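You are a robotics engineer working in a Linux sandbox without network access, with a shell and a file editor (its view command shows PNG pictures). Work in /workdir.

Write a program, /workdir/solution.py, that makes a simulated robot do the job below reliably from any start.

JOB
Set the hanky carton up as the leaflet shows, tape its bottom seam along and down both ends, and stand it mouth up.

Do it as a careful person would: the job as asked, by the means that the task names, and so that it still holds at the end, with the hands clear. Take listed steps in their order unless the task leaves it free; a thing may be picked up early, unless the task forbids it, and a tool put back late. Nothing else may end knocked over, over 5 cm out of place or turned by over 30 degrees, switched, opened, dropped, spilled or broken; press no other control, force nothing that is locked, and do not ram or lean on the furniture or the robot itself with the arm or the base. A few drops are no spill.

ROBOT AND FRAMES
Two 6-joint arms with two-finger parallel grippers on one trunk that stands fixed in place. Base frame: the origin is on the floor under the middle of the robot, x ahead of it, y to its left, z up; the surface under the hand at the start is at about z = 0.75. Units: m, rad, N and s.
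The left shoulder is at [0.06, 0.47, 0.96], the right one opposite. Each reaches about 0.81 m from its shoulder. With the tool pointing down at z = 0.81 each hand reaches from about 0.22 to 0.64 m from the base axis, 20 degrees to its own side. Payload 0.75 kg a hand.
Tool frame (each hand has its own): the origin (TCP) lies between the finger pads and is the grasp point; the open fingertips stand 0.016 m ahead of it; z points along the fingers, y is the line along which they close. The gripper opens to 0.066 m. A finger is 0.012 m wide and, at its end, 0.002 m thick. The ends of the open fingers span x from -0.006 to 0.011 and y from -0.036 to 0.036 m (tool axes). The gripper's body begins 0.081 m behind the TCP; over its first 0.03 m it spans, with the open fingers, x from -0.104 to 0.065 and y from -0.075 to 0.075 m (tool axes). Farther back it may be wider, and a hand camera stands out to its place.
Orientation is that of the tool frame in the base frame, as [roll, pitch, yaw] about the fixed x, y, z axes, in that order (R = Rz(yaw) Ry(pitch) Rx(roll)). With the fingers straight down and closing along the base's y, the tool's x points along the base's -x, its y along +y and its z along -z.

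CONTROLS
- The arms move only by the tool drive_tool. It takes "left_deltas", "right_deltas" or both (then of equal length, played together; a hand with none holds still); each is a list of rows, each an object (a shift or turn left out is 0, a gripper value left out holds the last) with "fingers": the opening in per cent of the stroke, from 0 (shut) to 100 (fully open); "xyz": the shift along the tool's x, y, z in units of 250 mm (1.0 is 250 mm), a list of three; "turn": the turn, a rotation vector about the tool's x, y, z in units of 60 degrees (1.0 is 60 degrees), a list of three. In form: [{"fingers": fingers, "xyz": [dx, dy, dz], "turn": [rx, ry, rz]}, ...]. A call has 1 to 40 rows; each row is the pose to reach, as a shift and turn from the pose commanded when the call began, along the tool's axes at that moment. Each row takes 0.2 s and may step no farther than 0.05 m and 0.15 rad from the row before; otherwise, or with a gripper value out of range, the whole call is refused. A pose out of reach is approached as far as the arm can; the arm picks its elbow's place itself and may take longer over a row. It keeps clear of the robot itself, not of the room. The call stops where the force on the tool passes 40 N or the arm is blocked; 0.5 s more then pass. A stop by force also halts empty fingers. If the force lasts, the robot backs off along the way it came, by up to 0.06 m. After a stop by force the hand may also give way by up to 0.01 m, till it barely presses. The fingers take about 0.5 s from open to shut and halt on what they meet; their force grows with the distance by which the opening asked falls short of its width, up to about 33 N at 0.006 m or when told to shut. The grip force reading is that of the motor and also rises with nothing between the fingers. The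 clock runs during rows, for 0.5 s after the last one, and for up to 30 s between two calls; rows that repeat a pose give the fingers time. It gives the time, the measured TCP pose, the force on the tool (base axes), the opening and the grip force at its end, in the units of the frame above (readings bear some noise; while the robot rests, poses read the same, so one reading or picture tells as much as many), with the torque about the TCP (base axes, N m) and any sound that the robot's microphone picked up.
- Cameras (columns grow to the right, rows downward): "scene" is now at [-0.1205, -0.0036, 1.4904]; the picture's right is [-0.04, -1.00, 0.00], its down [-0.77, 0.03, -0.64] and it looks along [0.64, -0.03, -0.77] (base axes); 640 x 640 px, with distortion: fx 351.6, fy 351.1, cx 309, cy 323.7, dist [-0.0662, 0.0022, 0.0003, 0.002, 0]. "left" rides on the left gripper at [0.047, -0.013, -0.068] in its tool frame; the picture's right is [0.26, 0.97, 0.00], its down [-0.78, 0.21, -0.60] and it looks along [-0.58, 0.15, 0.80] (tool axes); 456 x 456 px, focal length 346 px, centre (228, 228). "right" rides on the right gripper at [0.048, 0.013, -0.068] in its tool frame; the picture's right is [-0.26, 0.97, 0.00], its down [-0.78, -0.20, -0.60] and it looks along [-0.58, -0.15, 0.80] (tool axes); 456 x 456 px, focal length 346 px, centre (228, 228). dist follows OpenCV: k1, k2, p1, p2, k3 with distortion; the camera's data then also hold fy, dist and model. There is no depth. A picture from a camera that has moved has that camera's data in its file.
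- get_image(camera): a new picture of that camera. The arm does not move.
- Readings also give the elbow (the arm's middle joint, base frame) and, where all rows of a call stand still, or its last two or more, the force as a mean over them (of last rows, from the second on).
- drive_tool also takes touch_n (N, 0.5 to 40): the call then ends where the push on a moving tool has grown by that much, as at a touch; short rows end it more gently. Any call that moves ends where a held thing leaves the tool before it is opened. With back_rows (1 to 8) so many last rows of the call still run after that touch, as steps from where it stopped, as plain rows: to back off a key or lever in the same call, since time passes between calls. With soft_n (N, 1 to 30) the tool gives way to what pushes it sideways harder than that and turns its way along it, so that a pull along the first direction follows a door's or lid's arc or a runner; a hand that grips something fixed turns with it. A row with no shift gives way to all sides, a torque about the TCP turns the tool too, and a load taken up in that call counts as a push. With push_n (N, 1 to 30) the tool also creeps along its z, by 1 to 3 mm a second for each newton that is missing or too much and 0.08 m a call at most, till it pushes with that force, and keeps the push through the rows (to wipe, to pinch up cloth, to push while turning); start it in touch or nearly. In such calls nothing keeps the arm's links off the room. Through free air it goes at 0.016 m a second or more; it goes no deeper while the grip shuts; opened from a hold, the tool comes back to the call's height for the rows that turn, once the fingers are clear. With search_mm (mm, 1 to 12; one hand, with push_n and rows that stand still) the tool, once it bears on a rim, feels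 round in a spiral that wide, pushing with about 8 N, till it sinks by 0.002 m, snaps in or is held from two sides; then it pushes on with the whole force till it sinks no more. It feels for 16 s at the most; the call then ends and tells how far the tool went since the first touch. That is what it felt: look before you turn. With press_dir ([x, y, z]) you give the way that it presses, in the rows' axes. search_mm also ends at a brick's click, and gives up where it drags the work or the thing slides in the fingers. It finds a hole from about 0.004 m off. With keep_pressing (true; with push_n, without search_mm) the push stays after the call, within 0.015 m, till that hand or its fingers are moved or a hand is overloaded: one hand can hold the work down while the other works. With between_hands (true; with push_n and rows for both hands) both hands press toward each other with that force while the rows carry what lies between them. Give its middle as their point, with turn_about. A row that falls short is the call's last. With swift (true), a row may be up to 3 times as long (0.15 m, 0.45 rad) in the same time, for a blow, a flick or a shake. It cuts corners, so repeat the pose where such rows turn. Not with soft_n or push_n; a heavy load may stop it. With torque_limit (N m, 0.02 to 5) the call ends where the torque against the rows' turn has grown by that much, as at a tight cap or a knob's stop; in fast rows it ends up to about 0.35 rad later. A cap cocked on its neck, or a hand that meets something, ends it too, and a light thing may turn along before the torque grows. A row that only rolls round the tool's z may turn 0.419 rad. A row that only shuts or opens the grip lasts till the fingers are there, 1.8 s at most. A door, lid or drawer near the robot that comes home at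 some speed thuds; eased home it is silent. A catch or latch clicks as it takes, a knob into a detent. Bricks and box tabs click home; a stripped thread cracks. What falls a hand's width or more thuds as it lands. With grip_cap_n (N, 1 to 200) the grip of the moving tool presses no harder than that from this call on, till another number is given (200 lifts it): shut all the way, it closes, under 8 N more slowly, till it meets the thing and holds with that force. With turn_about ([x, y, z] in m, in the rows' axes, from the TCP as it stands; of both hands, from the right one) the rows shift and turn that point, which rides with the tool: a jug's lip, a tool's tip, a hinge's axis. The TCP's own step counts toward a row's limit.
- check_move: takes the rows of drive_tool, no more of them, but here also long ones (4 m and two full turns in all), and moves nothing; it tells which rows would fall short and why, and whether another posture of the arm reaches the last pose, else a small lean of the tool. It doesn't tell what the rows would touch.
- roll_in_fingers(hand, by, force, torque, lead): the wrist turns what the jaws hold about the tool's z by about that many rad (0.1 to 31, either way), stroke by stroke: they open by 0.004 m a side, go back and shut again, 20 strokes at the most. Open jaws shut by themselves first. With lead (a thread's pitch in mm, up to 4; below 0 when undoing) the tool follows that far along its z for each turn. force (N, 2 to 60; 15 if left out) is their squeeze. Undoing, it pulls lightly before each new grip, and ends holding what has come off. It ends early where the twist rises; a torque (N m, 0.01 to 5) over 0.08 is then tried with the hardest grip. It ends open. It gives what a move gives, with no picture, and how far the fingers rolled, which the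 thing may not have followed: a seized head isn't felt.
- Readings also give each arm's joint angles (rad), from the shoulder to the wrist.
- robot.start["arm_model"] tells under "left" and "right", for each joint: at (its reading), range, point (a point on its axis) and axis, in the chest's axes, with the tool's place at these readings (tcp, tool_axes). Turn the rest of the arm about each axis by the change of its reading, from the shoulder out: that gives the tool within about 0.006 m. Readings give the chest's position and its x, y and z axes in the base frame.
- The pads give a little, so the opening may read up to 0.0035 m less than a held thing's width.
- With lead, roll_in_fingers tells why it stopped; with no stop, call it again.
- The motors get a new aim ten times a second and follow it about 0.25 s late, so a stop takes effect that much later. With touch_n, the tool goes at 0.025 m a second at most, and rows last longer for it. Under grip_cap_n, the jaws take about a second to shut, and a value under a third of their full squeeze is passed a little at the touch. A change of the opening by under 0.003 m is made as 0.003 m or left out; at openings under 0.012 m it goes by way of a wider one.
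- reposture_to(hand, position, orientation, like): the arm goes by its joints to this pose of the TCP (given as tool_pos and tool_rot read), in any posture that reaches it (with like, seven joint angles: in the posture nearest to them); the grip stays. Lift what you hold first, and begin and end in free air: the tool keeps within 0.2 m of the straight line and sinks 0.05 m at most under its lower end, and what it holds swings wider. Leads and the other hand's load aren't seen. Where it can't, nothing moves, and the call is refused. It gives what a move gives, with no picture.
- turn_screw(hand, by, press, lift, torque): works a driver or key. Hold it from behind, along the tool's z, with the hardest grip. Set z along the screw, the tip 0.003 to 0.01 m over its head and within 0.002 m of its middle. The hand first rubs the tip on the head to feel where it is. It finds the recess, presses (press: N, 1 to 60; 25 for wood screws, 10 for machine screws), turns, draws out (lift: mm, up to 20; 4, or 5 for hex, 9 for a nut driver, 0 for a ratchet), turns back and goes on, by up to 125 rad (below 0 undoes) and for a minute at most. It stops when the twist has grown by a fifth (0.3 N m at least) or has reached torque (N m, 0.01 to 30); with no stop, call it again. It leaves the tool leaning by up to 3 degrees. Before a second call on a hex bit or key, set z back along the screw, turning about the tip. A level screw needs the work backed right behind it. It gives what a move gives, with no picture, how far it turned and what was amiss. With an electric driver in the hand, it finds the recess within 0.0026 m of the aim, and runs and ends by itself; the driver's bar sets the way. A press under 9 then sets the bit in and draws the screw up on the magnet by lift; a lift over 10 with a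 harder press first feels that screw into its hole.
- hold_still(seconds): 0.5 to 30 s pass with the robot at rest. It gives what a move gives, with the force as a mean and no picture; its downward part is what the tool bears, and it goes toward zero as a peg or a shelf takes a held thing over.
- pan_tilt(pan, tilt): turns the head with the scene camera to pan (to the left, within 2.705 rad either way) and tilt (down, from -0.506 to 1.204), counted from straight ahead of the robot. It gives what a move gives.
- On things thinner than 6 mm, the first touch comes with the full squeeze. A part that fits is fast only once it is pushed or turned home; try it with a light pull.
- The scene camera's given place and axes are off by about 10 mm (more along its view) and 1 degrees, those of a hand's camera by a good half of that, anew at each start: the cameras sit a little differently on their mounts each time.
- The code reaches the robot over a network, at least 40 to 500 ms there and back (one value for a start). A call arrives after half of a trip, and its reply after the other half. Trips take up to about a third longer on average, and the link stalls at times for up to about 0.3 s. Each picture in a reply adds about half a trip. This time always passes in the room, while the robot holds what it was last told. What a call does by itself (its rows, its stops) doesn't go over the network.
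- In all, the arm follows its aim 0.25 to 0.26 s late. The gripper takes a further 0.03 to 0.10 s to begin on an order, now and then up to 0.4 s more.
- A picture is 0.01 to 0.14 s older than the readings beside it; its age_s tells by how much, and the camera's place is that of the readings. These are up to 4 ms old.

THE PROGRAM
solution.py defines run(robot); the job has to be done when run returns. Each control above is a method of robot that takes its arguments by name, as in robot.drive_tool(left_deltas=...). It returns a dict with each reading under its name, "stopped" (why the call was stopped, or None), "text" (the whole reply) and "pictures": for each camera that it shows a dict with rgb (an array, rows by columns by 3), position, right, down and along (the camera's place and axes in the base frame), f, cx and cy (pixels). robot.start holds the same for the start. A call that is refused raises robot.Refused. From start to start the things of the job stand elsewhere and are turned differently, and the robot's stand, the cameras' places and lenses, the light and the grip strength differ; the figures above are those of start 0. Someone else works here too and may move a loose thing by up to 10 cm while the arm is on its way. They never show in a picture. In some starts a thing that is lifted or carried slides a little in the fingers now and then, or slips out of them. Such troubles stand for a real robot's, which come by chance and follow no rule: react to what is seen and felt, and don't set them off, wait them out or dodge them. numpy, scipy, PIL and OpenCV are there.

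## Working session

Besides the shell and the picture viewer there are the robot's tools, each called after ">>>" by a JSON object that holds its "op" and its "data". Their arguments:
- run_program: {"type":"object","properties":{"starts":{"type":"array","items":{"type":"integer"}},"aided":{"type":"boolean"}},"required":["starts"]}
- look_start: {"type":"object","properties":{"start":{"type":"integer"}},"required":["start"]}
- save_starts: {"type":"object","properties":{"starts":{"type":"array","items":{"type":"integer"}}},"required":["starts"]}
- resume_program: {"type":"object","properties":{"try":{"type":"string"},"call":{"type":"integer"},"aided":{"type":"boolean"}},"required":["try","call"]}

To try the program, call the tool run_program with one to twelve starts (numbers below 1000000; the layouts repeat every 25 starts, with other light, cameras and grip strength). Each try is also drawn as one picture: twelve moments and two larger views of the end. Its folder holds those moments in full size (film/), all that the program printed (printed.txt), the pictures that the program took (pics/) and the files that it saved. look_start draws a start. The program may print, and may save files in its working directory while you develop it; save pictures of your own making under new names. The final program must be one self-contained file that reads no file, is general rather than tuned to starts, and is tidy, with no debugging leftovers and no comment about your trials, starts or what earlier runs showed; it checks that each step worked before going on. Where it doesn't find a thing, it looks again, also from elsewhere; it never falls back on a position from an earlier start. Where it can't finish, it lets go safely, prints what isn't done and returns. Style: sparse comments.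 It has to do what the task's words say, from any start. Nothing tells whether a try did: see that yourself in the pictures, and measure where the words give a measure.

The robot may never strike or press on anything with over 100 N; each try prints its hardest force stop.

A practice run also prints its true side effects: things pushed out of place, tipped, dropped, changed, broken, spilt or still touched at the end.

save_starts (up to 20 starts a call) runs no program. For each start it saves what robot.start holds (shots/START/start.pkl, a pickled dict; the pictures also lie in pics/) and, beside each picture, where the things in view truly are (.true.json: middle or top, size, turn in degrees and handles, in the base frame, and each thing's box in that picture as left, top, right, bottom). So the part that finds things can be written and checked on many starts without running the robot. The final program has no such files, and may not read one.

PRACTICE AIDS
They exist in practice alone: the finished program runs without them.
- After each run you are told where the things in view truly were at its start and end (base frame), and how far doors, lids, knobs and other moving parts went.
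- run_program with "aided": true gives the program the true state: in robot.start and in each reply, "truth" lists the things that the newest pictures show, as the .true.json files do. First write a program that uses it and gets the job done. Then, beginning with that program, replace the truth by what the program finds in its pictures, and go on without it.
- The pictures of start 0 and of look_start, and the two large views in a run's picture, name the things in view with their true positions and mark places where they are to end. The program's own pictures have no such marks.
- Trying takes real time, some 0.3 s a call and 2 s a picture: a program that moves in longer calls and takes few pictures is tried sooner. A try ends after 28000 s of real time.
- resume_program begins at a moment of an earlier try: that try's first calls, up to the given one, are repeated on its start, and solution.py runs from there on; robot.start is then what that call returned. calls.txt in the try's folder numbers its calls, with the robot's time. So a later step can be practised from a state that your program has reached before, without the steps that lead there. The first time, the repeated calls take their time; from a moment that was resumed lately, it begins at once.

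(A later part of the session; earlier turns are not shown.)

View /workdir/v/a.png

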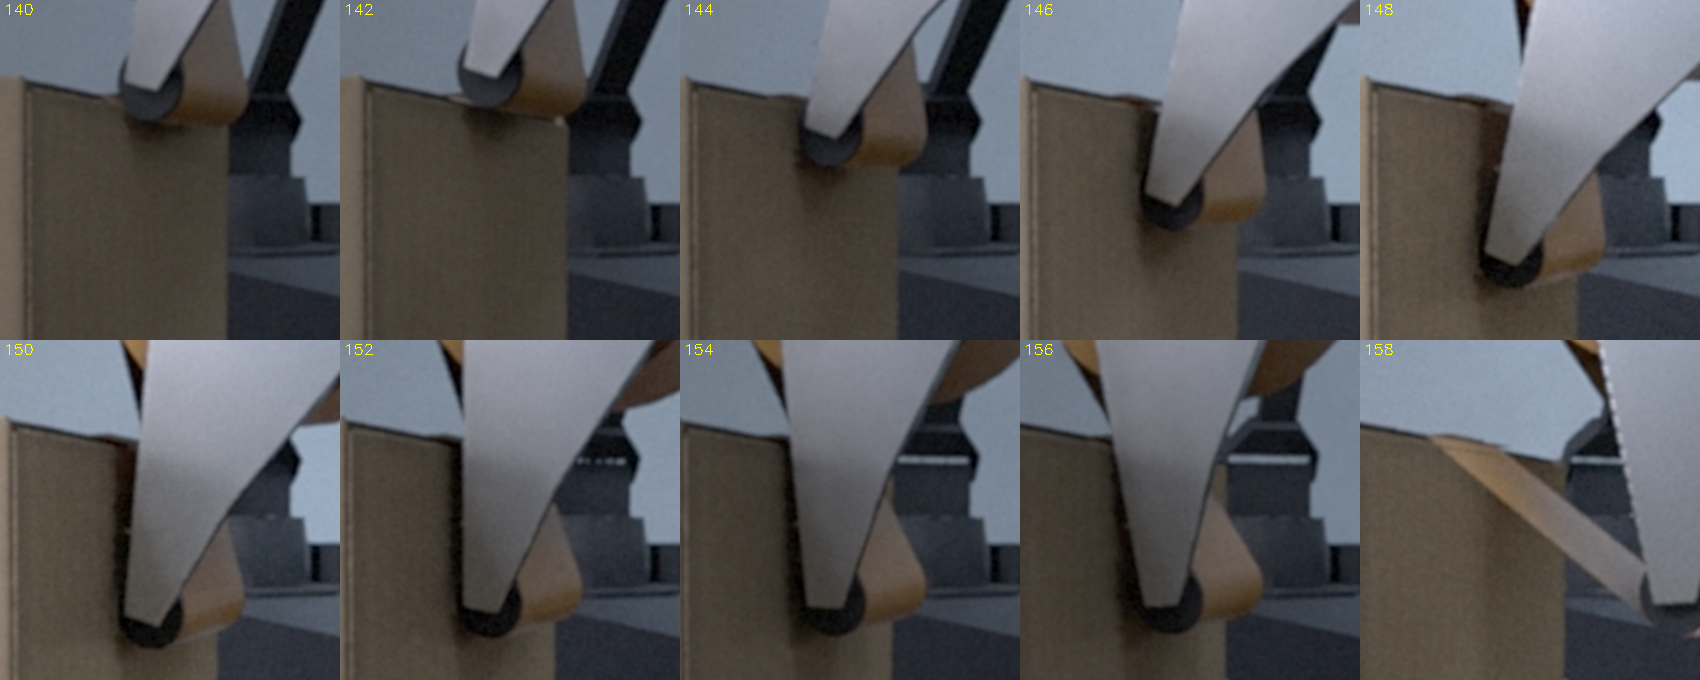

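```bash
cd /workdir && ls && ls f m && cat f/00_head.py
```

```text
L
__pycache__
ba.py
build.py
design.py
dry.py
f
fitk.py
fitm.py
lib.py
lst.py
m
mk.sh
mock.py
mont.py
ov.py
pics
runs
shots
show.py
solution.py
src
start0
t.py
v
vis.py
f:
00_head.py
10_rig.py
50_open.py
55_fold.py
60_tape.py
dev.py

m:
a.py
b.py
c.py
import itertools

import cv2
import numpy as np
from scipy.sparse import coo_matrix
from scipy.sparse.csgraph import connected_components
from scipy.spatial.transform import Rotation

X, Y, Z = np.eye(3)
HANDS = ('left', 'right')
SIDE = {'left': -1, 'right': 1}
TABLE = 0.75
OPEN = 0.066
TIP = 0.016
SHOULDER = {'left': np.array([0.06, 0.47, 0.96]), 'right': np.array([0.06, -0.47, 0.96])}
LIMITS = np.array([[-3.05, 3.05], [-1.81, 1.22], [0.2, 3.1], [-3.05, 3.05], [-1.83, 2.19], [-3.05, 3.05]])
CHAIN = ((2, (0, 0, 0)), (1, (0.06, 0, 0.3)), (1, (0, 0, 0.2)), (2, (0, 0, 0.1)), (1, (0, 0, 0.105)), (2, (0, 0, 0.095)))
STIFFNESS = np.array([80, 110, 110, 52, 100, 11])
FRICTION, SAG = np.radians([[0.1, 0.75, 0.4, 0.22, 0.25, 0.25], [0, -0.37, -0.12, 0, 0, 0]])
rad = np.radians
norm = np.linalg.norm


class Trouble(Exception):
    pass


# ---------------------------------------------------------------- geometry

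def unit(v):
    return np.asarray(v, float) / norm(v)


def rot(v):
    return cv2.Rodrigues(np.array(v, float))[0]


def rvec(R):
    return Rotation.from_matrix(R).as_rotvec()


def wrap(a):
    return (a + np.pi) % (2 * np.pi) - np.pi


def heading(a):
    return np.array([np.cos(a), np.sin(a), 0])


def frame(z, x):
    z = unit(z)
    x = unit(x - z * (z @ x))
    return np.array([x, np.cross(z, x), z]).T


def fk(hand, q):
    p, R, points, axes = SHOULDER[hand], np.eye(3), [], []
    for (axis, link), angle in zip(CHAIN, q):
        a = Z * SIDE[hand] if axis == 2 else Y
        points.append(p)
        axes.append(R @ a)
        R = R @ rot(a * angle)
        p = p + R @ link
    return p, R, np.c_[np.cross(axes, p - np.array(points)), axes].T


def postures(hand, p, R):
    """Both wrist solutions for a tool pose, and the reach that is left."""
    s, upper, crook = SIDE[hand], np.hypot(0.06, 0.3), np.arctan2(0.06, 0.3)
    w = p - 0.2 * R[:, 2] - SHOULDER[hand]
    bend = np.arccos(np.clip((w @ w - upper ** 2 - 0.09) / (0.6 * upper), -1, 1))
    waist = np.arctan2(w[1], w[0])
    lift = np.arctan2(np.hypot(w[0], w[1]), w[2]) - np.arctan2(0.3 * np.sin(bend), upper + 0.3 * np.cos(bend)) - crook
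    M = (rot(Z * waist) @ rot(Y * (lift + bend + crook))).T @ R
    a, b, c = s * np.arctan2(M[1, 2], M[0, 2]), np.arccos(np.clip(M[2, 2], -1, 1)), s * np.arctan2(M[2, 1], -M[2, 0])
    arm = [s * waist, lift, bend + crook]
    return np.array([arm + [a, b, c], arm + [wrap(a + np.pi), -b, wrap(c + np.pi)]]), upper + 0.3 - norm(w)


def ik(hand, p, R, near):
    return min(postures(hand, p, R)[0], key=lambda q: np.abs(wrap(q - near))[3:] @ [3, 1, 1])


def allowed(q, margin=0.08):
    return np.all(q > LIMITS[:, 0] + margin) and np.all(q < LIMITS[:, 1] - margin)


def between(a, b, step=0.04, turn=0.12, n=None):
    shift, spin = b[0] - a[0], rvec(b[1] @ a[1].T)
    n = n or int(max(1, np.ceil(norm(shift) / step), np.ceil(norm(spin) / turn)))
    return [(a[0] + shift * k / n, rot(spin * k / n) @ a[1]) for k in range(1, n + 1)]


# ---------------------------------------------------------------- cameras

class View:
    """A picture with its camera; R's columns are right, down and along."""

    def __init__(self, data, name, q=None):
        self.name, self.q, self.rgb = name, q, np.asarray(data['rgb'], np.uint8)
        self.K = np.array([[data['f'], 0, data['cx'] - 0.5], [0, data.get('fy', data['f']), data['cy'] - 0.5], [0, 0, 1]])
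        self.dist = np.array(data.get('dist', np.zeros(5)), float)
        self.p = self.told_p = np.array(data['position'], float)
        self.R = self.told_R = Rotation.from_matrix(np.array([data[k] for k in ('right', 'down', 'along')]).T).as_matrix()

    def correct(self, error):
        p, R = self.told_p, self.told_R
        if self.q is not None:
            p0, R0, _ = fk(self.name, self.q)
            p1, R1, _ = fk(self.name, self.q + error[6:])
            p, R = p1 + R1 @ R0.T @ (p - p0), R1 @ R0.T @ R
        self.p, self.R = p + R @ error[:3], R @ rot(error[3:6])
        return self

    def local_rays(self, uv):
        xy = cv2.undistortPoints(np.array(uv, float).reshape(-1, 1, 2), self.K, self.dist)[:, 0]
        rays = np.c_[xy, np.ones(len(xy))]
        return rays / norm(rays, axis=1, keepdims=True)

    def project(self, points):
        d = (np.asarray(points) - self.p) @ self.R
        depth = np.maximum(d[..., 2], 0.4 * norm(d, axis=-1))
        x, y = d[..., 0] / depth, d[..., 1] / depth
        k1, k2, p1, p2, k3 = self.dist
        r = x * x + y * y
        s = 1 + r * (k1 + r * (k2 + r * k3))
        x, y = x * s + 2 * p1 * x * y + p2 * (r + 2 * x * x), y * s + p1 * (r + 2 * y * y) + 2 * p2 * x * y
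        uv = np.stack([self.K[0, 0] * x + self.K[0, 2], self.K[1, 1] * y + self.K[1, 2]], -1)
        return np.where((depth == d[..., 2])[..., None], uv, -1e4)


def finger_mask(views):
    """True where a hand's own open fingers don't hide the room."""
    bright = np.percentile([v.rgb.max(2) for v in views], 75, axis=0)
    return cv2.erode((bright > 0.62 * np.median(bright)).astype(np.uint8), np.ones((15, 15)))


def features(view, mask):
    grey = cv2.GaussianBlur(cv2.cvtColor(view.rgb, cv2.COLOR_RGB2GRAY), (0, 0), 0.6)
    grey = np.clip(grey * (200 / np.percentile(grey, 95)), 0, 255).astype(np.uint8)
    points, codes = cv2.SIFT_create(1500, contrastThreshold=0.015).detectAndCompute(grey, mask)
    if len(points) < 2:
        return np.zeros((0, 3)), None
    return view.local_rays(np.array([k.pt for k in points]) - 0.25), np.sqrt(codes / codes.sum(1, keepdims=True))


def tracks(views):
    """Spots seen in several views: for each sighting its view, its spot and its ray."""
    masks = {h: finger_mask([v for v in views if v.name == h]) for h in HANDS}
    found = [features(v, masks.get(v.name)) for v in views]
    first = np.cumsum([0] + [len(rays) for rays, _ in found])
    links = [np.zeros((2, 0), int)]
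    for i, j in itertools.combinations([k for k, f in enumerate(found) if len(f[0]) > 20], 2):
        likeness = found[i][1] @ found[j][1].T
        second, best = np.sqrt(np.maximum(2 - 2 * np.partition(likeness, -2, axis=1)[:, -2:], 0)).T
        a = np.flatnonzero(best < 0.75 * second)
        b = likeness.argmax(1)[a]
        if len(a) >= 12:
            u, w = found[i][0][a], found[j][0][b]
            _, good = cv2.findEssentialMat(u[:, :2] / u[:, 2:], w[:, :2] / w[:, 2:], np.eye(3), cv2.RANSAC, 0.999, 0.003)
            if good is not None and np.count_nonzero(good) >= 10:
                links.append(np.array([a + first[i], b + first[j]])[:, good.ravel() > 0])
    links = np.hstack(links)
    spot = connected_components(coo_matrix((np.ones(links.shape[1]), links), (first[-1],) * 2), directed=False)[1]
    view = np.repeat(np.arange(len(views)), np.diff(first))
    _, which, count = np.unique(spot * len(views) + view, return_inverse=True, return_counts=True)
    keep = count[which] == 1
    keep &= np.bincount(spot, keep)[spot] >= 3
    return view[keep], np.unique(spot[keep], return_inverse=True)[1], np.vstack([f[0] for f in found])[keep]


def fit_errors(views):
    """Joint offsets and camera mount errors that make all views of the room agree."""
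    view, spot, local = tracks(views)
    gather = coo_matrix((np.ones(len(spot)), (spot, np.arange(len(spot))))).tocsr()
    mount = [0.005] * 3 + [0.008] * 3
    spread = np.r_[np.tile(mount + [0.025, 0.002, 0.002, 0.06, 0.035, 0.04], 2), [0.01] * 3 + [0.02] * 3]
    split = lambda x: {'left': x[:12], 'right': x[12:24], 'scene': x[24:]}

    def misses(x, weight):
        for v in views:
            v.correct(split(x)[v.name])
        eyes = np.array([v.p for v in views])[view]
        rays = np.einsum('nij,nj->ni', np.array([v.R for v in views])[view], local)
        M = (np.eye(3) - rays[:, :, None] * rays[:, None]) * weight[:, None, None]
        A = (gather @ M.reshape(-1, 9)).reshape(-1, 3, 3) + 1e-9 * np.eye(3)
        d = np.linalg.solve(A, (gather @ np.einsum('nij,nj->ni', M, eyes))[..., None])[spot, :, 0] - eyes
        far = np.maximum((d * rays).sum(1), 0.01)
        return 350 * np.cross(rays, d) / far[:, None], far

    x, weight = np.zeros(30), np.ones(len(spot))
    for scale in np.maximum(25 * 0.72 ** np.arange(18), 0.6):
        for _ in range(2):
            e, far = misses(x, weight)
            trust = (far > 0.08) / (1 + (e ** 2).sum(1) / scale ** 2) + 1e-6
            weight = trust / np.maximum(far, 0.08) ** 2
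        e = misses(x, weight)[0].ravel()
        J = np.array([misses(x + d, weight)[0].ravel() - e for d in 1e-6 * np.eye(30)]).T / 1e-6
        weighted = J.T * np.repeat(trust, 3) / (2 * scale) ** 2
        H = weighted @ J + np.diag(spread ** -2)
        x = x - np.linalg.solve(H, weighted @ e + x / spread ** 2)
    agree = np.bincount(view, norm(misses(x, weight)[0], axis=1) < 1, len(views))
    return split(x), agree, split(np.sqrt(np.diag(np.linalg.inv(H))))
```

```bash
cd /workdir && cat f/10_rig.py f/50_open.py f/55_fold.py
```

```text
# ---------------------------------------------------------------- the robot

SURVEY = {'left': [[0.4, 0.3, 1.4, 0.6, 1.4, 0.3], [0.8, -0.1, 2.2, 1.0, 0.5, 0.1], [0.8, -0.4, 2.3, -0.9, 0.4, 0.6],
                   [0.9, 0.1, 1.4, -1.0, 1.6, -0.2], [1.2, -0.1, 2.0, -1.1, 1.2, -0.9], [1.0, 0.0, 1.6, -0.9, 0.9, -1.9],
                   [0.5, -0.8, 2.3, -0.5, 0.4, -2.4], [0.2, 0.0, 1.4, 0.9, 1.7, -0.4]],
          'right': [[1.1, -0.4, 2.2, -0.4, 0.6, 1.4], [0.9, -0.05, 2.1, -0.3, 0.6, 1.0], [1.0, 0.0, 1.8, -1.1, 0.9, -1.9],
                    [0.2, -0.9, 2.4, 0.0, 0.4, -1.6], [0.3, 0.4, 1.3, 0.6, 1.6, -0.6], [0.7, -0.1, 2.3, 2.1, 0.7, -0.8],
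                    [0.5, 0.4, 2.0, 2.3, 1.4, -0.4], [0.1, 0.2, 2.5, 2.1, 1.2, 0.4]]}
PARKED = np.array([0.15, -0.05, 1.45, 0.3, 1.5, 0.0])


def displaced(hand, pose, q, offsets):
    p0, R0, _ = fk(hand, q)
    p1, R1, _ = fk(hand, q + offsets)
    return pose[0] + p1 - p0, R1 @ R0.T @ pose[1]


def joint_step(hand, q, shift, spin):
    J = fk(hand, q)[2] * np.c_[[1, 1, 1, 0.2, 0.2, 0.2]]
    return J.T @ np.linalg.solve(J @ J.T + 3e-4 * np.eye(6), np.r_[shift, 0.2 * spin])


def camera_at(hand, eye, target):
    """The tool pose that puts a hand's camera at eye, looking at target, with the fingers above it."""
    s = SIDE[hand]
    lens = frame([-0.58, -0.15 * s, 0.8], X)
    R = frame(np.subtract(target, eye), -Z + 0.3 * unit(SHOULDER[hand] - eye)) @ lens.T
    return eye - R @ [0.047, 0.013 * s, -0.068], R


def thinned(hand, path):
    """Tool poses along a fine joint path, one for each row."""
    poses, out, last = [fk(hand, q)[:2] for q in path], [], 0
    for k in range(1, len(path) - 1):
        a, b = poses[last], poses[k + 1]
        if norm(b[0] - a[0]) > 0.04 or norm(rvec(b[1] @ a[1].T)) > 0.13 or np.abs(path[k + 1] - path[last]).max() > 0.18:
            out.append(poses[k])
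            last = k
    return out + poses[-1:]


class Rig:
    """Both arms, moved and read in true base coordinates."""

    def __init__(self, robot):
        self.robot, self.reply = robot, robot.start
        self.error = {'left': np.zeros(12), 'right': np.zeros(12), 'scene': np.zeros(6)}
        self.sent = {h: self.told(h) for h in HANDS}
        self.aim, self.trim, self.push, self.drag = {}, {}, {}, {}
        self.load = {h: (0, np.zeros(3), np.zeros(3)) for h in HANDS}
        self.relax(*HANDS)

    def told(self, hand):
        return np.array(self.reply[hand + '_tool_pos']), Rotation.from_euler('xyz', self.reply[hand + '_tool_rot']).as_matrix()

    def told_joints(self, hand):
        return np.delete(self.reply[hand + '_joint angles'], 2)

    def joints(self, hand):
        return self.told_joints(hand) + self.error[hand][6:]

    def pose(self, hand):
        return displaced(hand, self.told(hand), self.told_joints(hand), self.error[hand][6:])

    def force(self, hand):
        return np.array(self.reply[hand + '_force'])

    def width(self, hand):
        return self.reply[hand + '_width']

    def look(self, camera):
        data = self.robot.get_image(camera=camera)['pictures'][camera]
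        return View(data, camera, self.told_joints(camera) if camera in HANDS else None).correct(self.error[camera])

    def wait(self, seconds):
        self.reply = self.robot.hold_still(seconds=seconds)

    def drive(self, paths, grip=None, push=None, **options):
        """Plays a list of poses for each hand while its push changes to the given force; False if it did not get through."""
        n, told = max(map(len, paths.values())), {}
        for h, path in paths.items():
            forces = np.linspace(self.push[h], (push or {}).get(h, np.zeros(3)), n + 1)[1:]
            last, told[h], self.push[h] = ik(h, *self.aim[h], self.joints(h)), [self.sent[h]], forces[-1]
            for pose, force in zip(path + path[-1:] * (n - len(path)), forces):
                q = ik(h, *pose, last)
                self.drag[h] = np.clip(self.drag[h] + wrap(q - last) / 0.006, -1, 1)
                self.trim[h] = self.trim[h] * np.exp(-norm(fk(h, last)[0] - pose[0]) / 0.05)
                weight, middle, nose = self.load[h]
                wrench = np.r_[force + weight * Z, np.cross(pose[1] @ nose, force) + np.cross(pose[1] @ middle, weight * Z)]
                lead = self.trim[h] + SAG + FRICTION * self.drag[h] + wrench @ fk(h, q)[2] / STIFFNESS
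                told[h].append(displaced(h, pose, q, lead - self.error[h][6:]))
                last = q
        rows = {h: [] for h in paths}
        for k in range(n):
            parts = max(len(between(*told[h][k:k + 2], 0.048, 0.145)) for h in paths)
            for h in paths:
                rows[h] += between(*told[h][k:k + 2], n=parts)
        for k in range(0, len(next(iter(rows.values()))), 40):
            if not self.send({h: r[k:k + 40] for h, r in rows.items()}, grip, options):
                self.relax(*paths)
                return False
        self.aim.update({h: path[-1] for h, path in paths.items()})
        return True

    def send(self, rows, grip, options):
        deltas = {}
        for h, poses in rows.items():
            p0, R0 = self.sent[h]
            width = grip.get(h) if isinstance(grip, dict) else grip
            fingers = {} if width is None else {'fingers': float(np.clip(100 * width / OPEN, 0, 100))}
            deltas[h + '_deltas'] = [{'xyz': ((p - p0) @ R0 / 0.25).tolist(), 'turn': (rvec(R0.T @ R) / rad(60)).tolist(), **fingers}
                                     for p, R in poses]
        self.reply = self.robot.drive_tool(**deltas, **options)
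        short = 'out of reach' in self.reply['text']
        for h, poses in rows.items():
            if not short and not self.reply['stopped']:
                self.sent[h] = poses[-1]
            elif 'touch_n' in options and not short:
                line = [s for a, b in zip([self.sent[h]] + poses, poses) for s in between(a, b, 0.001)]
                self.sent[h] = min(line, key=lambda s: norm(s[0] - self.told(h)[0]))
            else:
                self.sent[h] = self.told(h)
        return not short and not self.reply['stopped']

    def move(self, ways, grip=None, step=0.04, passes=0, **options):
        """Straight moves through the given poses, the hands in step; the soft joints' lag is trimmed out, except along a push."""
        ways = {h: [self.aim[h]] + (w if isinstance(w, list) else [w]) for h, w in ways.items()}
        paths = {h: [] for h in ways}
        for k in range(max(map(len, ways.values())) - 1):
            legs = {h: (w[min(k, len(w) - 1)], w[min(k + 1, len(w) - 1)]) for h, w in ways.items()}
            n = max(len(between(*leg, step)) for leg in legs.values())
            for h, leg in legs.items():
                paths[h] += between(*leg, n=n)
        while self.drive(paths, grip, **options):
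            worst = 0
            for h in ways:
                (p, R), force = self.pose(h), self.push[h]
                lag = self.aim[h][0] - p
                lag -= force * (lag @ force) / (force @ force + 1e-6)
                change = joint_step(h, self.joints(h), lag, rvec(self.aim[h][1] @ R.T))
                self.drag[h] = np.clip(self.drag[h] + change / 0.01, -1, 1)
                self.trim[h], worst = np.clip(self.trim[h] + 0.7 * change, -0.05, 0.05), max(worst, norm(lag))
            passes -= 1
            if passes < 0 or worst < 0.002:
                return True
            paths = {h: [self.aim[h]] for h in ways}
        return False

    def by(self, hand, shift):
        return self.aim[hand][0] + shift, self.aim[hand][1]

    def relax(self, *hands):
        for h in hands:
            self.aim[h], self.push[h] = self.pose(h), np.zeros(3)
            self.trim[h], self.drag[h] = np.zeros((2, 6))

    def grip(self, hand, width, **options):
        self.reply = self.robot.drive_tool(**{hand + '_deltas': [{'fingers': 100 * width / OPEN}]}, **options)
        return self.width(hand)

    def posture(self, hand, pose, bend=None):
        """The joints for a pose that are nearest to the present ones; bend picks the wrist's side."""
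        now = self.joints(hand)
        return min(postures(hand, *pose)[0], key=lambda q: np.abs(q - now)[3:] @ [2.5, 1, 0.7] + 20 * (not allowed(q))
                   + 10 * (bend is not None and bend * q[4] < 0))

    def swing(self, goals, grip=None, via=None):
        """Free moves to postures or poses: the wrist goes by its joints, the tool along a line through the via points."""
        paths, ends = {}, {}
        for h, goal in goals.items():
            start = ik(h, *self.aim[h], self.joints(h))
            ends[h] = self.posture(h, goal) if isinstance(goal, tuple) else np.array(goal, float)
            line = np.array([self.aim[h][0], *(via or {}).get(h, []), fk(h, ends[h])[0]])
            gone = np.r_[0, np.cumsum(norm(np.diff(line, axis=0), axis=1) + 1e-6)]
            q, fine = start, [start]
            for t in np.linspace(0, 1, 161)[1:-1]:
                q = np.r_[q[:3], (start + t * (ends[h] - start))[3:]]
                for _ in range(2):
                    p, _, J = fk(h, q)
                    J = J[:3, :3]
                    q[:3] += J.T @ np.linalg.solve(J @ J.T + 1e-4 * np.eye(3), [np.interp(t * gone[-1], gone, c) for c in line.T] - p)
                fine.append(q)
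            paths[h], self.trim[h] = thinned(h, fine + [ends[h]]), np.zeros(6)
        self.drive(paths, grip)
        if self.reply['stopped']:
            raise Trouble('an arm met something on its way')
        for h, q in ends.items():
            if np.abs(self.joints(h) - q).max() > 0.6 or norm(self.pose(h)[0] - paths[h][-1][0]) > 0.04:
                self.reposture(h, q)

    def reposture(self, hand, q):
        told = q - self.error[hand][6:]
        p, R, _ = fk(hand, told)
        self.reply = self.robot.reposture_to(hand=hand, position=p.tolist(), like=np.insert(told, 2, 0).tolist(),
                                             orientation=Rotation.from_matrix(R).as_euler('xyz').tolist())
        self.sent[hand], self.aim[hand], self.trim[hand] = (p, R), fk(hand, q)[:2], np.zeros(6)

    def park(self, *hands):
        self.swing({h: PARKED for h in hands}, via={h: [np.r_[self.aim[h][0][:2], max(1.06, self.aim[h][0][2])]] for h in hands})

    def calibrate(self):
        self.reply = self.robot.pan_tilt(pan=-0.1, tilt=0.9)
        views = []
        for left, right in zip(*SURVEY.values()):
            self.swing({'left': left, 'right': right}, OPEN)
            views += [self.look(h) for h in HANDS]
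        self.park(*HANDS)
        views.append(self.look('scene'))
        self.error, agree, doubt = fit_errors(views)
        self.relax(*HANDS)
        return views


# ---------------------------------------------------------------- opening the tube

LONG, SHORT, HIGH, FLAP = 0.21, 0.14, 0.11, 0.07


def tool(tip, R, point=(0, 0, TIP)):
    return tip - R @ point, R


def diagonal(angle):
    return np.sqrt(LONG ** 2 + SHORT ** 2 + 2 * LONG * SHORT * np.cos(angle))


def squeeze_open(rig, centre, u):
    """Squeezes the two folds together until the tube is bent past square, so that it springs back to square."""
    edge = (-0.0045, 0, 0.012)

    def hands(span, height, tilts):
        return {h: tool(centre + SIDE[h] * u * span / 2 + Z * z, frame(-Z - SIDE[h] * u * np.tan(rad(t)), SIDE[h] * u), edge)
                for h, z, t in zip(HANDS, height, tilts)}

    def squeeze(ways, force, down=0, **options):
        line = unit(np.subtract(*[ways[h][0] + ways[h][1] @ edge for h in HANDS]))
        rig.move(ways, push={h: SIDE[h] * force * line - down * Z for h in HANDS}, **options)
        span = norm(np.subtract(*[p + R @ edge for p, R in map(rig.pose, HANDS)]))
        return span

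    def tube(angle, slope, tilts):
        span = diagonal(rad(angle))
        rise = np.arcsin(SHORT * np.sin(rad(angle)) / span) - rad(slope)
        left = 0.015 + LONG * np.sin(rad(slope))
        return hands(span * np.cos(rise), (left, left + span * np.sin(rise)), tilts)

    rig.swing(hands(0.39, (0.05, 0.05), (14, 14)), OPEN)
    rig.move(hands(0.39, (0.02, 0.02), (14, 14)), passes=1)
    rig.move(hands(0.385, (0.011, 0.011), (14, 14)), step=0.005)
    squeeze(hands(0.35, (0.008, 0.008), (14, 14)), 2, 1, step=0.006)
    squeeze(hands(0.35, (0.008, 0.008), (14, 14)), 11)
    flat = squeeze(hands(0.35, (0.075, 0.08), (14, 12)), 14, step=0.012)
    for tilts, force in (((22, 12), 16), ((27, 12), 17), ((30, 12), 19), ((30, 16), 21), ((30, 19), 21), ((30, 22), 21)):
        if squeeze(hands(0.35, (0.075, 0.08), tilts), force) < flat - 0.003:
            break
    for angle, slope, tilts in ((45, 17, (28, 16)), (60, 21, (28, 19)), (75, 26, (30, 21)), (95, 33, (36, 21)), (115, 39, (43, 21)), (135, 42, (50, 21))):
        squeeze(tube(angle, slope, tilts), 14, step=0.008)
    for angle, slope, tilts, force in ((122, 32, (50, 28), 7), (110, 20, (50, 36), 4), (98, 8, (48, 42), 2)):
        squeeze(tube(angle, slope, tilts), force, step=0.01)
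    rig.move({h: rig.by(h, SIDE[h] * 0.05 * u + 0.02 * Z) for h in HANDS}, step=0.015)


# ---------------------------------------------------------------- standing it up and folding

def stand_up(rig, centre, u, place, along):
    """Pinches the lying tube's upper bottom flap and stands the tube on its top flaps."""
    v = np.cross(Z, u)
    R = frame(v * np.cos(rad(38)) - u * np.sin(rad(38)), u)
    reach = -(HIGH / 2 + FLAP - 0.022) * v + 0.03 * u + (SHORT / 2 + 0.0015) * Z
    p = centre + reach
    before = (p - 0.06 * R[:, 2], R)
    rig.swing({'right': rig.posture('right', before, -1)}, 0.05, {'right': [before[0] + 0.06 * u - 0.02 * v + 0.1 * Z]})
    rig.move({'right': (p, R)}, step=0.02, passes=1)
    rig.grip('right', 0)
    rig.move({'right': (p + 0.05 * Z, R)})
    turn = np.array([along, -Z, np.cross(Z, along)]).T @ np.array([u, v, Z])
    end = place + (HIGH / 2 + FLAP + 0.004) * Z + turn @ reach
    high = (end + 0.04 * Z, turn @ R)
    rig.swing({'right': rig.posture('right', high, 1)}, via={'right': [p + 0.13 * Z, (p + end) / 2 + 0.11 * Z]})
    rig.move({'right': (end + 0.015 * Z, turn @ R)})
    rig.move({'right': (end, turn @ R)}, step=0.008)


def fold_short(rig, hand, place, u):
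    """Bends a short flap in well past square, starting next to the wall that the other hand holds."""
    out, v = SIDE[hand] * u, np.cross(Z, u)
    hinge = place + out * (LONG / 2 + 0.003) + Z * (FLAP + HIGH - 0.003)

    def pose(angle, lean, yaw, r, aside):
        a, e, y = rad([angle, lean, yaw])
        tip = hinge + r * (Z * np.cos(a) - out * np.sin(a)) + aside * v
        return tool(tip, frame((v * np.sin(y) - out * np.cos(y)) * np.cos(e) - Z * np.sin(e), -Z), (0.004, 0, TIP))

    start = pose(-35, 30, 22, 0.062, 0.05)
    rig.swing({hand: start}, 0, {hand: [start[0] + 0.02 * out + 0.08 * Z]})
    rig.move({hand: pose(-12, 30, 22, 0.055, 0.054)}, passes=1)
    for k in ((12, 30, 22, 0.055, 0.055), (30, 32, 22, 0.054, 0.054), (50, 36, 22, 0.052, 0.05), (80, 44, 20, 0.048, 0.035),
              (110, 54, 10, 0.042, 0.02), (135, 65, 0, 0.034, 0.008), (155, 73, 0, 0.03, 0.005), (163, 76, 0, 0.03, 0.005)):
        rig.move({hand: pose(*k)}, step=0.01)
    rig.wait(1)
    rig.move({hand: [pose(90, 58, 0, 0.045, 0.015), pose(25, 50, 0, 0.1, 0.015)]}, step=0.025)


def hold_back(rig, hand, place, u):
    v = np.cross(Z, u)
    R = frame(-Z * np.cos(rad(38)) - SIDE[hand] * u * np.sin(rad(38)), SIDE[hand] * u)
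    p = place + SIDE[hand] * 0.04 * u + (SHORT / 2 + 0.0015) * v + (2 * FLAP + HIGH - 0.022) * Z
    rig.move({hand: (p + 0.05 * Z + SIDE[hand] * 0.02 * u, R)}, 0.05)
    rig.move({hand: (p, R)}, step=0.02, passes=1)
    rig.grip(hand, 0)


def let_go(rig, hand, u):
    rig.grip(hand, 0.03)
    rig.relax(hand)
    rig.move({hand: [rig.by(hand, 0.05 * Z + SIDE[hand] * 0.04 * u), rig.by(hand, 0.07 * Z + SIDE[hand] * 0.12 * u)]})


def carry(rig, hand, old, new):
    """Slides the pinched carton from one stand to another; a stand is its middle and its long axis."""
    p, R = rig.aim[hand]
    turn = rot(Z * wrap(np.arctan2(new[1][1], new[1][0]) - np.arctan2(old[1][1], old[1][0])))
    end = (new[0] + turn @ (p - old[0]), turn @ R)
    rig.move({hand: [(p + 0.008 * Z, R), (end[0] + 0.008 * Z, end[1]), end]}, step=0.015, passes=1)


def fold_long(rig, place, u):
    v = np.cross(Z, u)
    ahead = {'left': unit(u - 0.4 * v), 'right': unit(v - u)}

    def poses(angle, r, back=0):
        a, out = rad(angle), {}
        for h in HANDS:
            side = -SIDE[h] * v
            tip = place + side * (SHORT / 2 + 0.005) + Z * (FLAP + HIGH + 0.002) + r * (Z * np.cos(a) - side * np.sin(a))
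            out[h] = tool(tip - back * ahead[h], frame(ahead[h] * np.cos(rad(50)) - Z * np.sin(rad(50)), -Z))
        return out

    rig.swing(poses(-18, 0.11, 0.03), 0)
    rig.move(poses(-25, 0.055), passes=1)
    for angle in (0, 20, 40, 60, 78, 92):
        rig.move(poses(angle, 0.05), step=0.01)
    rig.wait(1)
    rig.move({h: [poses(45, 0.05)[h], poses(15, 0.09, 0.04)[h]] for h in HANDS}, step=0.02)
```

```bash
cd /workdir && cat f/60_tape.py f/dev.py build.py dry.py L show.py lib.py
```

```text
# ---------------------------------------------------------------- taping

ROLLER, ROLLER_R = np.array([0.1055, -0.06, 0]), 0.012
HANDLE = np.array([-0.078, -0.026, -0.006])
LID = TABLE + FLAP + HIGH + 0.003


def in_gun(tilt):
    return frame([np.sin(rad(tilt)), 0, -np.cos(rad(tilt))], X)


def gun_axes(lean, travel):
    """The gun upright on its roller, its handle leaning ahead by so many degrees."""
    return frame(np.cross(Z, travel), -travel * np.sin(rad(lean)) - Z * np.cos(rad(lean)))


def handle_pose(origin, G, tilt):
    """The hand on the lying gun, turned a little if the wrist would come to the end of its roll."""
    p = origin + G @ HANDLE
    out = p - SHOULDER['right']
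    skew = wrap(np.arctan2(G[1, 0], G[0, 0]) - np.arctan2(out[1], out[0]))
    return p, rot(Z * np.copysign(max(rad(9) - abs(skew), 0), skew)) @ G @ in_gun(tilt)


def take_gun(rig, origin, G):
    p, R = handle_pose(origin, G, 27)
    high = (p + 0.16 * Z, R)
    rig.swing({'right': rig.posture('right', high, 1)}, OPEN, {'right': [np.r_[high[0][:2], 1.03]]})
    rig.move({'right': (p + 0.04 * Z, R)})
    rig.move({'right': (p, R)}, step=0.02, passes=1)
    rig.grip('right', 0)
    held = in_gun(30).T
    rig.load['right'] = (3.0, held @ -HANDLE, held @ (ROLLER - HANDLE))
    rig.move({'right': high}, step=0.02)


def gun_at(roller, lean, travel):
    G = gun_axes(lean, travel)
    return roller + G @ (HANDLE - ROLLER), G @ in_gun(30)


def hold_lid(rig, place, u):
    R = frame(u * np.cos(rad(42)) - Z * np.sin(rad(42)), -Z)
    tip = np.r_[(place - 0.08 * u)[:2], LID]
    rig.move({'left': tool(tip + 0.07 * Z, R)}, OPEN, passes=1)
    rig.move({'left': tool(tip + 0.005 * Z, R)}, step=0.012)
    rig.move({'left': tool(tip + 0.005 * Z, R)}, push={'left': -6 * Z})


def on_seam(place, u, along, down, lean, off=0):
    """The gun with its roller at a place of the seam or, with down, of an end wall."""
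    edge = np.r_[place[:2], LID] - u * np.clip(along, -LONG / 2 - 0.003, LONG / 2 + 0.003) - max(down, 0) * Z
    normal = Z if abs(along) < LONG / 2 else -np.sign(along) * u if down >= 0 else unit(Z - np.sign(along) * u)
    return gun_at(edge + (ROLLER_R + off) * normal, lean, -u), normal


def roll(rig, place, u, along, down, lean, force, off=0, **options):
    pose, normal = on_seam(place, u, along, down, lean, off)
    return rig.move({'right': pose}, push={'right': -force * normal}, **{'step': 0.01, **options})


import pickle, builtins, sys
np.set_printoptions(precision=3, suppress=True, linewidth=200)
_log = open('log.txt', 'w'); TRUTH = {}; SNAP = {}; VIEWS = []; RIG = [None]; QUIET = [False]; NOTE = {}
def log(*a): builtins.print(*a, file=_log, flush=True)
def mm(v): return '[' + ' '.join(f'{x*1000:.0f}' for x in v) + ']'
class Spy:
    def __init__(s, robot, n): s.r = robot; s.n = n; s.start = robot.start; s.Refused = robot.Refused; s.note(robot.start)
    def note(s, r):
        for t in r.get('truth', None) or []: TRUTH[t['name']] = t
    def __getattr__(s, name):
        def call(**k):
            g = RIG[0]
            if g: NOTE['_q'] = {h: g.told_joints(h) for h in HANDS}; SNAP[s.n] = pickle.dumps((g.error, g.sent, g.aim, g.trim, NOTE, TRUTH, g.push, g.drag, g.load))
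            s.n += 1; r = getattr(s.r, name)(**k); s.note(r)
            extra = [l for l in r['text'].split('\n') if not l.startswith(('time_s', 'left_', 'right_', 'chest', 'head')) and 'joints allow' not in l and 'stops so far' not in l]
            if 'out of reach' in r['text'] and not NOTE.get('far'): log('  !!', s.n, extra); raise SystemError('reach')
            if name != 'get_image' and (extra or r['stopped']): log('  !!', s.n, name, ' | '.join(e[:60 if 'touch_n' in k else 260] for e in extra))
            return r
        return call
def angles():
    d = {n.replace('hanky carton ', '').replace('bottom', 'B').replace('top', 'T').replace(' flap', '').replace(' ', ''): t['now'] for n, t in TRUTH.items() if 'hanky' in n and 'now' in t}
    t = TRUTH.get('hanky carton')
    if not t: return ''
    return f"W={d.get('leftwall',0):.0f} " + ' '.join(f'{k[0]+k[-1]}={d[k]:.0f}' for k in sorted(d, key=lambda k: k[-1] + k[0]) if abs(d[k]) > 2 and 'wall' not in k) + f" {mm(t['centre'])} {t['yaw']:.0f}/{t['tilt']}"
def state(g, hands, tag):
    if not QUIET[0]: log(g.robot.n, f"{g.reply['time_s']:.0f}s", tag, *[f"{h[0]}{mm(g.pose(h)[0])} e{mm(g.pose(h)[0]-g.aim[h][0])} F{mm(g.force(h)/1000)}" + (f' w{g.width(h)*1000:.0f}' if tag != 'm' else '') for h in hands], angles())
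def _wrap(name, hands, tag):
    f = getattr(Rig, name)
    def w(g, *a, **k):
        r = f(g, *a, **k); state(g, hands(a), tag); return r
    setattr(Rig, name, w)
_wrap('move', lambda a: a[0], 'm'); _wrap('swing', lambda a: a[0], 'sw'); _wrap('grip', lambda a: a[:1], 'g'); _wrap('wait', lambda a: [], 'wait')
REC = []
_send = Rig.send
def send(g, rows, grip, options):
    r = _send(g, rows, grip, options); REC.append((g.robot.n, {k: v for k, v in g.reply.items() if k not in ('pictures', 'truth', 'text')}, dict(g.sent), list(rows))); return r
Rig.send = send
_look = Rig.look
def look(g, cam):
    v = _look(g, cam); VIEWS.append((g.robot.n, dict(v.__dict__), dict(TRUTH), {h: (g.pose(h), g.width(h)) for h in HANDS})); return v
Rig.look = look
_init = Rig.__init__
def init(g, robot):
    _init(g, Spy(robot, RESUME[0] if RESUME else 0)); RIG[0] = g
    if RESUME:
        g.error, g.sent, g.aim, tr, n, t, *pu = pickle.loads(RESUME[1]); g.trim = tr if pu else g.trim; g.push = pu[0] if pu else g.push; g.drag = pu[1] if len(pu) > 1 else g.drag; g.load = pu[2] if len(pu) > 2 else g.load; NOTE.update(n); TRUTH.update({**t, **TRUTH})
Rig.__init__ = init
def true_box():
    t = TRUTH['hanky carton']; u = heading(rad(t['yaw']))
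    return (np.array(t['centre']) + TRUTH['hanky carton back wall']['centre']) / 2, u, np.cross(Z, u)
def true_gun():
    t = TRUTH['blue tape gun']; G = rot(Z * rad(t['yaw']))
    return np.array(t['centre']) + G @ [0.035, 0.0095, 0], G
def standing():
    t = TRUTH['hanky carton back wall']; u = heading(rad(TRUTH['hanky carton']['yaw'])); c = np.array(t['centre']) - 0.0715 * np.cross(Z, u); c[2] = TABLE; return c, u
def gunlog(g):
    p,R=g.pose('right'); G=R@in_gun(30).T; O=p-G@HANDLE; t=TRUTH['blue tape gun']
    log('   gun: centre off',mm((np.array(t['centre'])-(O+G@[-0.035,-0.0095,0]))@G),'handle off',mm((np.array(t['handles'][0])-(O+G@[-0.1287,-0.0258,0]))@G),t['tilt'],[n for n in TRUTH if 'tape' in n or 'strip' in n][2:])
def run(robot):
    try: main(robot)
    except (SystemError, Trouble) as e: log('ENDED', repr(e))
    finally:
        g = RIG[0]; NOTE['_q'] = {h: g.told_joints(h) for h in HANDS}; SNAP[g.robot.n] = pickle.dumps((g.error, g.sent, g.aim, g.trim, NOTE, TRUTH, g.push, g.drag, g.load))
        pickle.dump(SNAP, open('snap.pkl', 'wb')); pickle.dump(VIEWS, open('views.pkl', 'wb')); pickle.dump(REC, open('rec.pkl', 'wb'))
DRY = '/tmp/dry' in __import__('os').getcwd()
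import sys,glob,pickle,py_compile
# build.py main.py [try call]
src=''.join(open(f).read() for f in sorted(glob.glob('f/[0-8]*.py')))
res=None
if len(sys.argv)>2:
    res=(int(sys.argv[3]),pickle.load(open(glob.glob(f'runs/{sys.argv[2]}*')[0]+'/snap.pkl','rb'))[int(sys.argv[3])])
open('solution.py','w').write(src+f'\nRESUME={res!r}\n'+open('f/dev.py').read()+'\n'+open(sys.argv[1]).read()); py_compile.compile('solution.py',doraise=True)
# dry run of solution.py from the snapshot it embeds
from mock import *
src=open('/workdir/solution.py').read(); G={}
exec([l for l in src.split('\n') if l.startswith('RESUME=')][0],G)
if G['RESUME'] is None: dry(from_start(int(sys.argv[1]) if len(sys.argv)>1 else 6))
else:
    err,sent,aim,tr,note,T,*pu=pickle.loads(G['RESUME'][1])
    L={}; exec(open('/workdir/f/00_head.py').read(),L)
    q={h:(note['_q'][h] if '_q' in note else L['ik'](h,*sent[h],np.array([0.15,-0.05,1.45,0.3,1.5,0.0]))) for h in sent}
    dry(Mock(q,list(T.values())))
#!/bin/bash
d=$(ls -d /workdir/runs/* | tail -${1:-1} | head -1); echo $d; cat $d/log.txt; grep -A12 Traceback $d/printed.txt
import sys,glob
from mont import *
# usage: show.py run pattern cols size [first last]
run=sorted(glob.glob('runs/*'))[-1] if sys.argv[1]=='last' else glob.glob(f'runs/{sys.argv[1]}*')[0]
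fs=[f for f in sorted(glob.glob(f'{run}/pics/*.png')) if not f.split('/')[-1].startswith('000') and (sys.argv[2]=='all' or any(k in f.split('/')[-1] for k in sys.argv[2].split(',')))]
cols=int(sys.argv[3]); S=int(sys.argv[4])
if len(sys.argv)>5: fs=fs[int(sys.argv[5]):(int(sys.argv[6]) if len(sys.argv)>6 else None)]
import json
ims=[]
for f in fs:
    im=bright(Image.open(f))
    if 'scene' in f:
        import vis, numpy as np
        c=vis.load(f); x,y=vis.proj(c,np.array([0.42,0,0.9])); r=int(c['f']*0.42); im=im.crop((int(x)-r,int(y)-r,int(x)+r,int(y)+r))
    else: im=im.rotate(180)
    ims.append(im.resize((S,S),Image.LANCZOS))
montage(ims,cols,'v/a.png',[f.split('/')[-1][:-4] for f in fs]); print(run,len(fs))
import glob,pickle,sys
exec(''.join(open(f).read() for f in sorted(glob.glob('/workdir/f/[0-8]*.py'))))
np.set_printoptions(precision=3,suppress=True,linewidth=200)
def views(run):
    d=sorted(glob.glob('runs/*'))[-1] if run=='last' else glob.glob(f'runs/{run}*')[0]
    out=[]
    for n,vd,T,H in pickle.load(open(d+'/views.pkl','rb')):
        v=View.__new__(View); v.__dict__.update(vd); v.n,v.T,v.H=n,T,H; out.append(v)
    return out
def crop(v,P,r,S=500,lines=(),gain=None):
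    x,y=v.project(np.array(P)); k=S/(2*r)
    M=np.array([[k,0,S/2-k*x],[0,k,S/2-k*y]])
    im=cv2.warpAffine(v.rgb,M,(S,S),flags=cv2.INTER_CUBIC)
    g=gain or 235/np.percentile(v.rgb,99)
    im=(255*np.clip(im*g/255,0,1)**0.7).astype(np.uint8)
    for L in lines:
        uv=v.project(np.array(L))*k+M[:,2]
        cv2.polylines(im,[np.round(uv*16).astype(np.int32)],False,(255,0,0),1,cv2.LINE_AA,4)
    cv2.putText(im,str(v.n),(3,14),0,0.5,(255,255,0),1)
    return im
def save(ims,cols,f='v/a.png'):
    h=max(i.shape[0] for i in ims); w=max(i.shape[1] for i in ims)
    ims=[np.pad(i,((0,h-i.shape[0]),(0,w-i.shape[1]),(0,0))) for i in ims]
    while len(ims)%cols: ims.append(np.zeros_like(ims[0]))
    cv2.imwrite(f,np.vstack([np.hstack(ims[i:i+cols]) for i in range(0,len(ims),cols)])[...,::-1])
import json
def shot(n):
    st=pickle.load(open(f'shots/{n}/start.pkl','rb')); tr=json.load(open(glob.glob(f'shots/{n}/pics/*scene*.true.json')[0]))
    v=View(st['pictures']['scene'],'scene'); v.n=n; v.T={t['name']:t for t in (tr if isinstance(tr,list) else tr['things'])}; return v
def top(v,z=0.75,x=(0.15,0.85),y=(-0.6,0.5),px=0.003):
    xs,ys=np.arange(x[1],x[0],-px),np.arange(y[1],y[0],-px); P=np.stack(np.broadcast_arrays(xs[:,None],ys[None],z),-1)
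    im=cv2.remap(v.rgb,v.project(P).astype(np.float32),None,cv2.INTER_LINEAR)
    return (255*np.clip(im*(235/np.percentile(v.rgb,99))/255,0,1)**0.7).astype(np.uint8)
def upright(v,P,r,S):
    d=v.project(np.array(P)+0.01*Z)-v.project(np.array(P)); im=crop(v,P,r*1.45,int(S*1.45)); n=im.shape[0]
    M=cv2.getRotationMatrix2D((n/2,n/2),np.degrees(np.arctan2(d[0],-d[1])),1); M[:,2]-=(n-S)/2
    im=cv2.warpAffine(im,M,(S,S)); cv2.putText(im,str(v.n),(3,14),0,0.5,(255,255,0),1); return im
```

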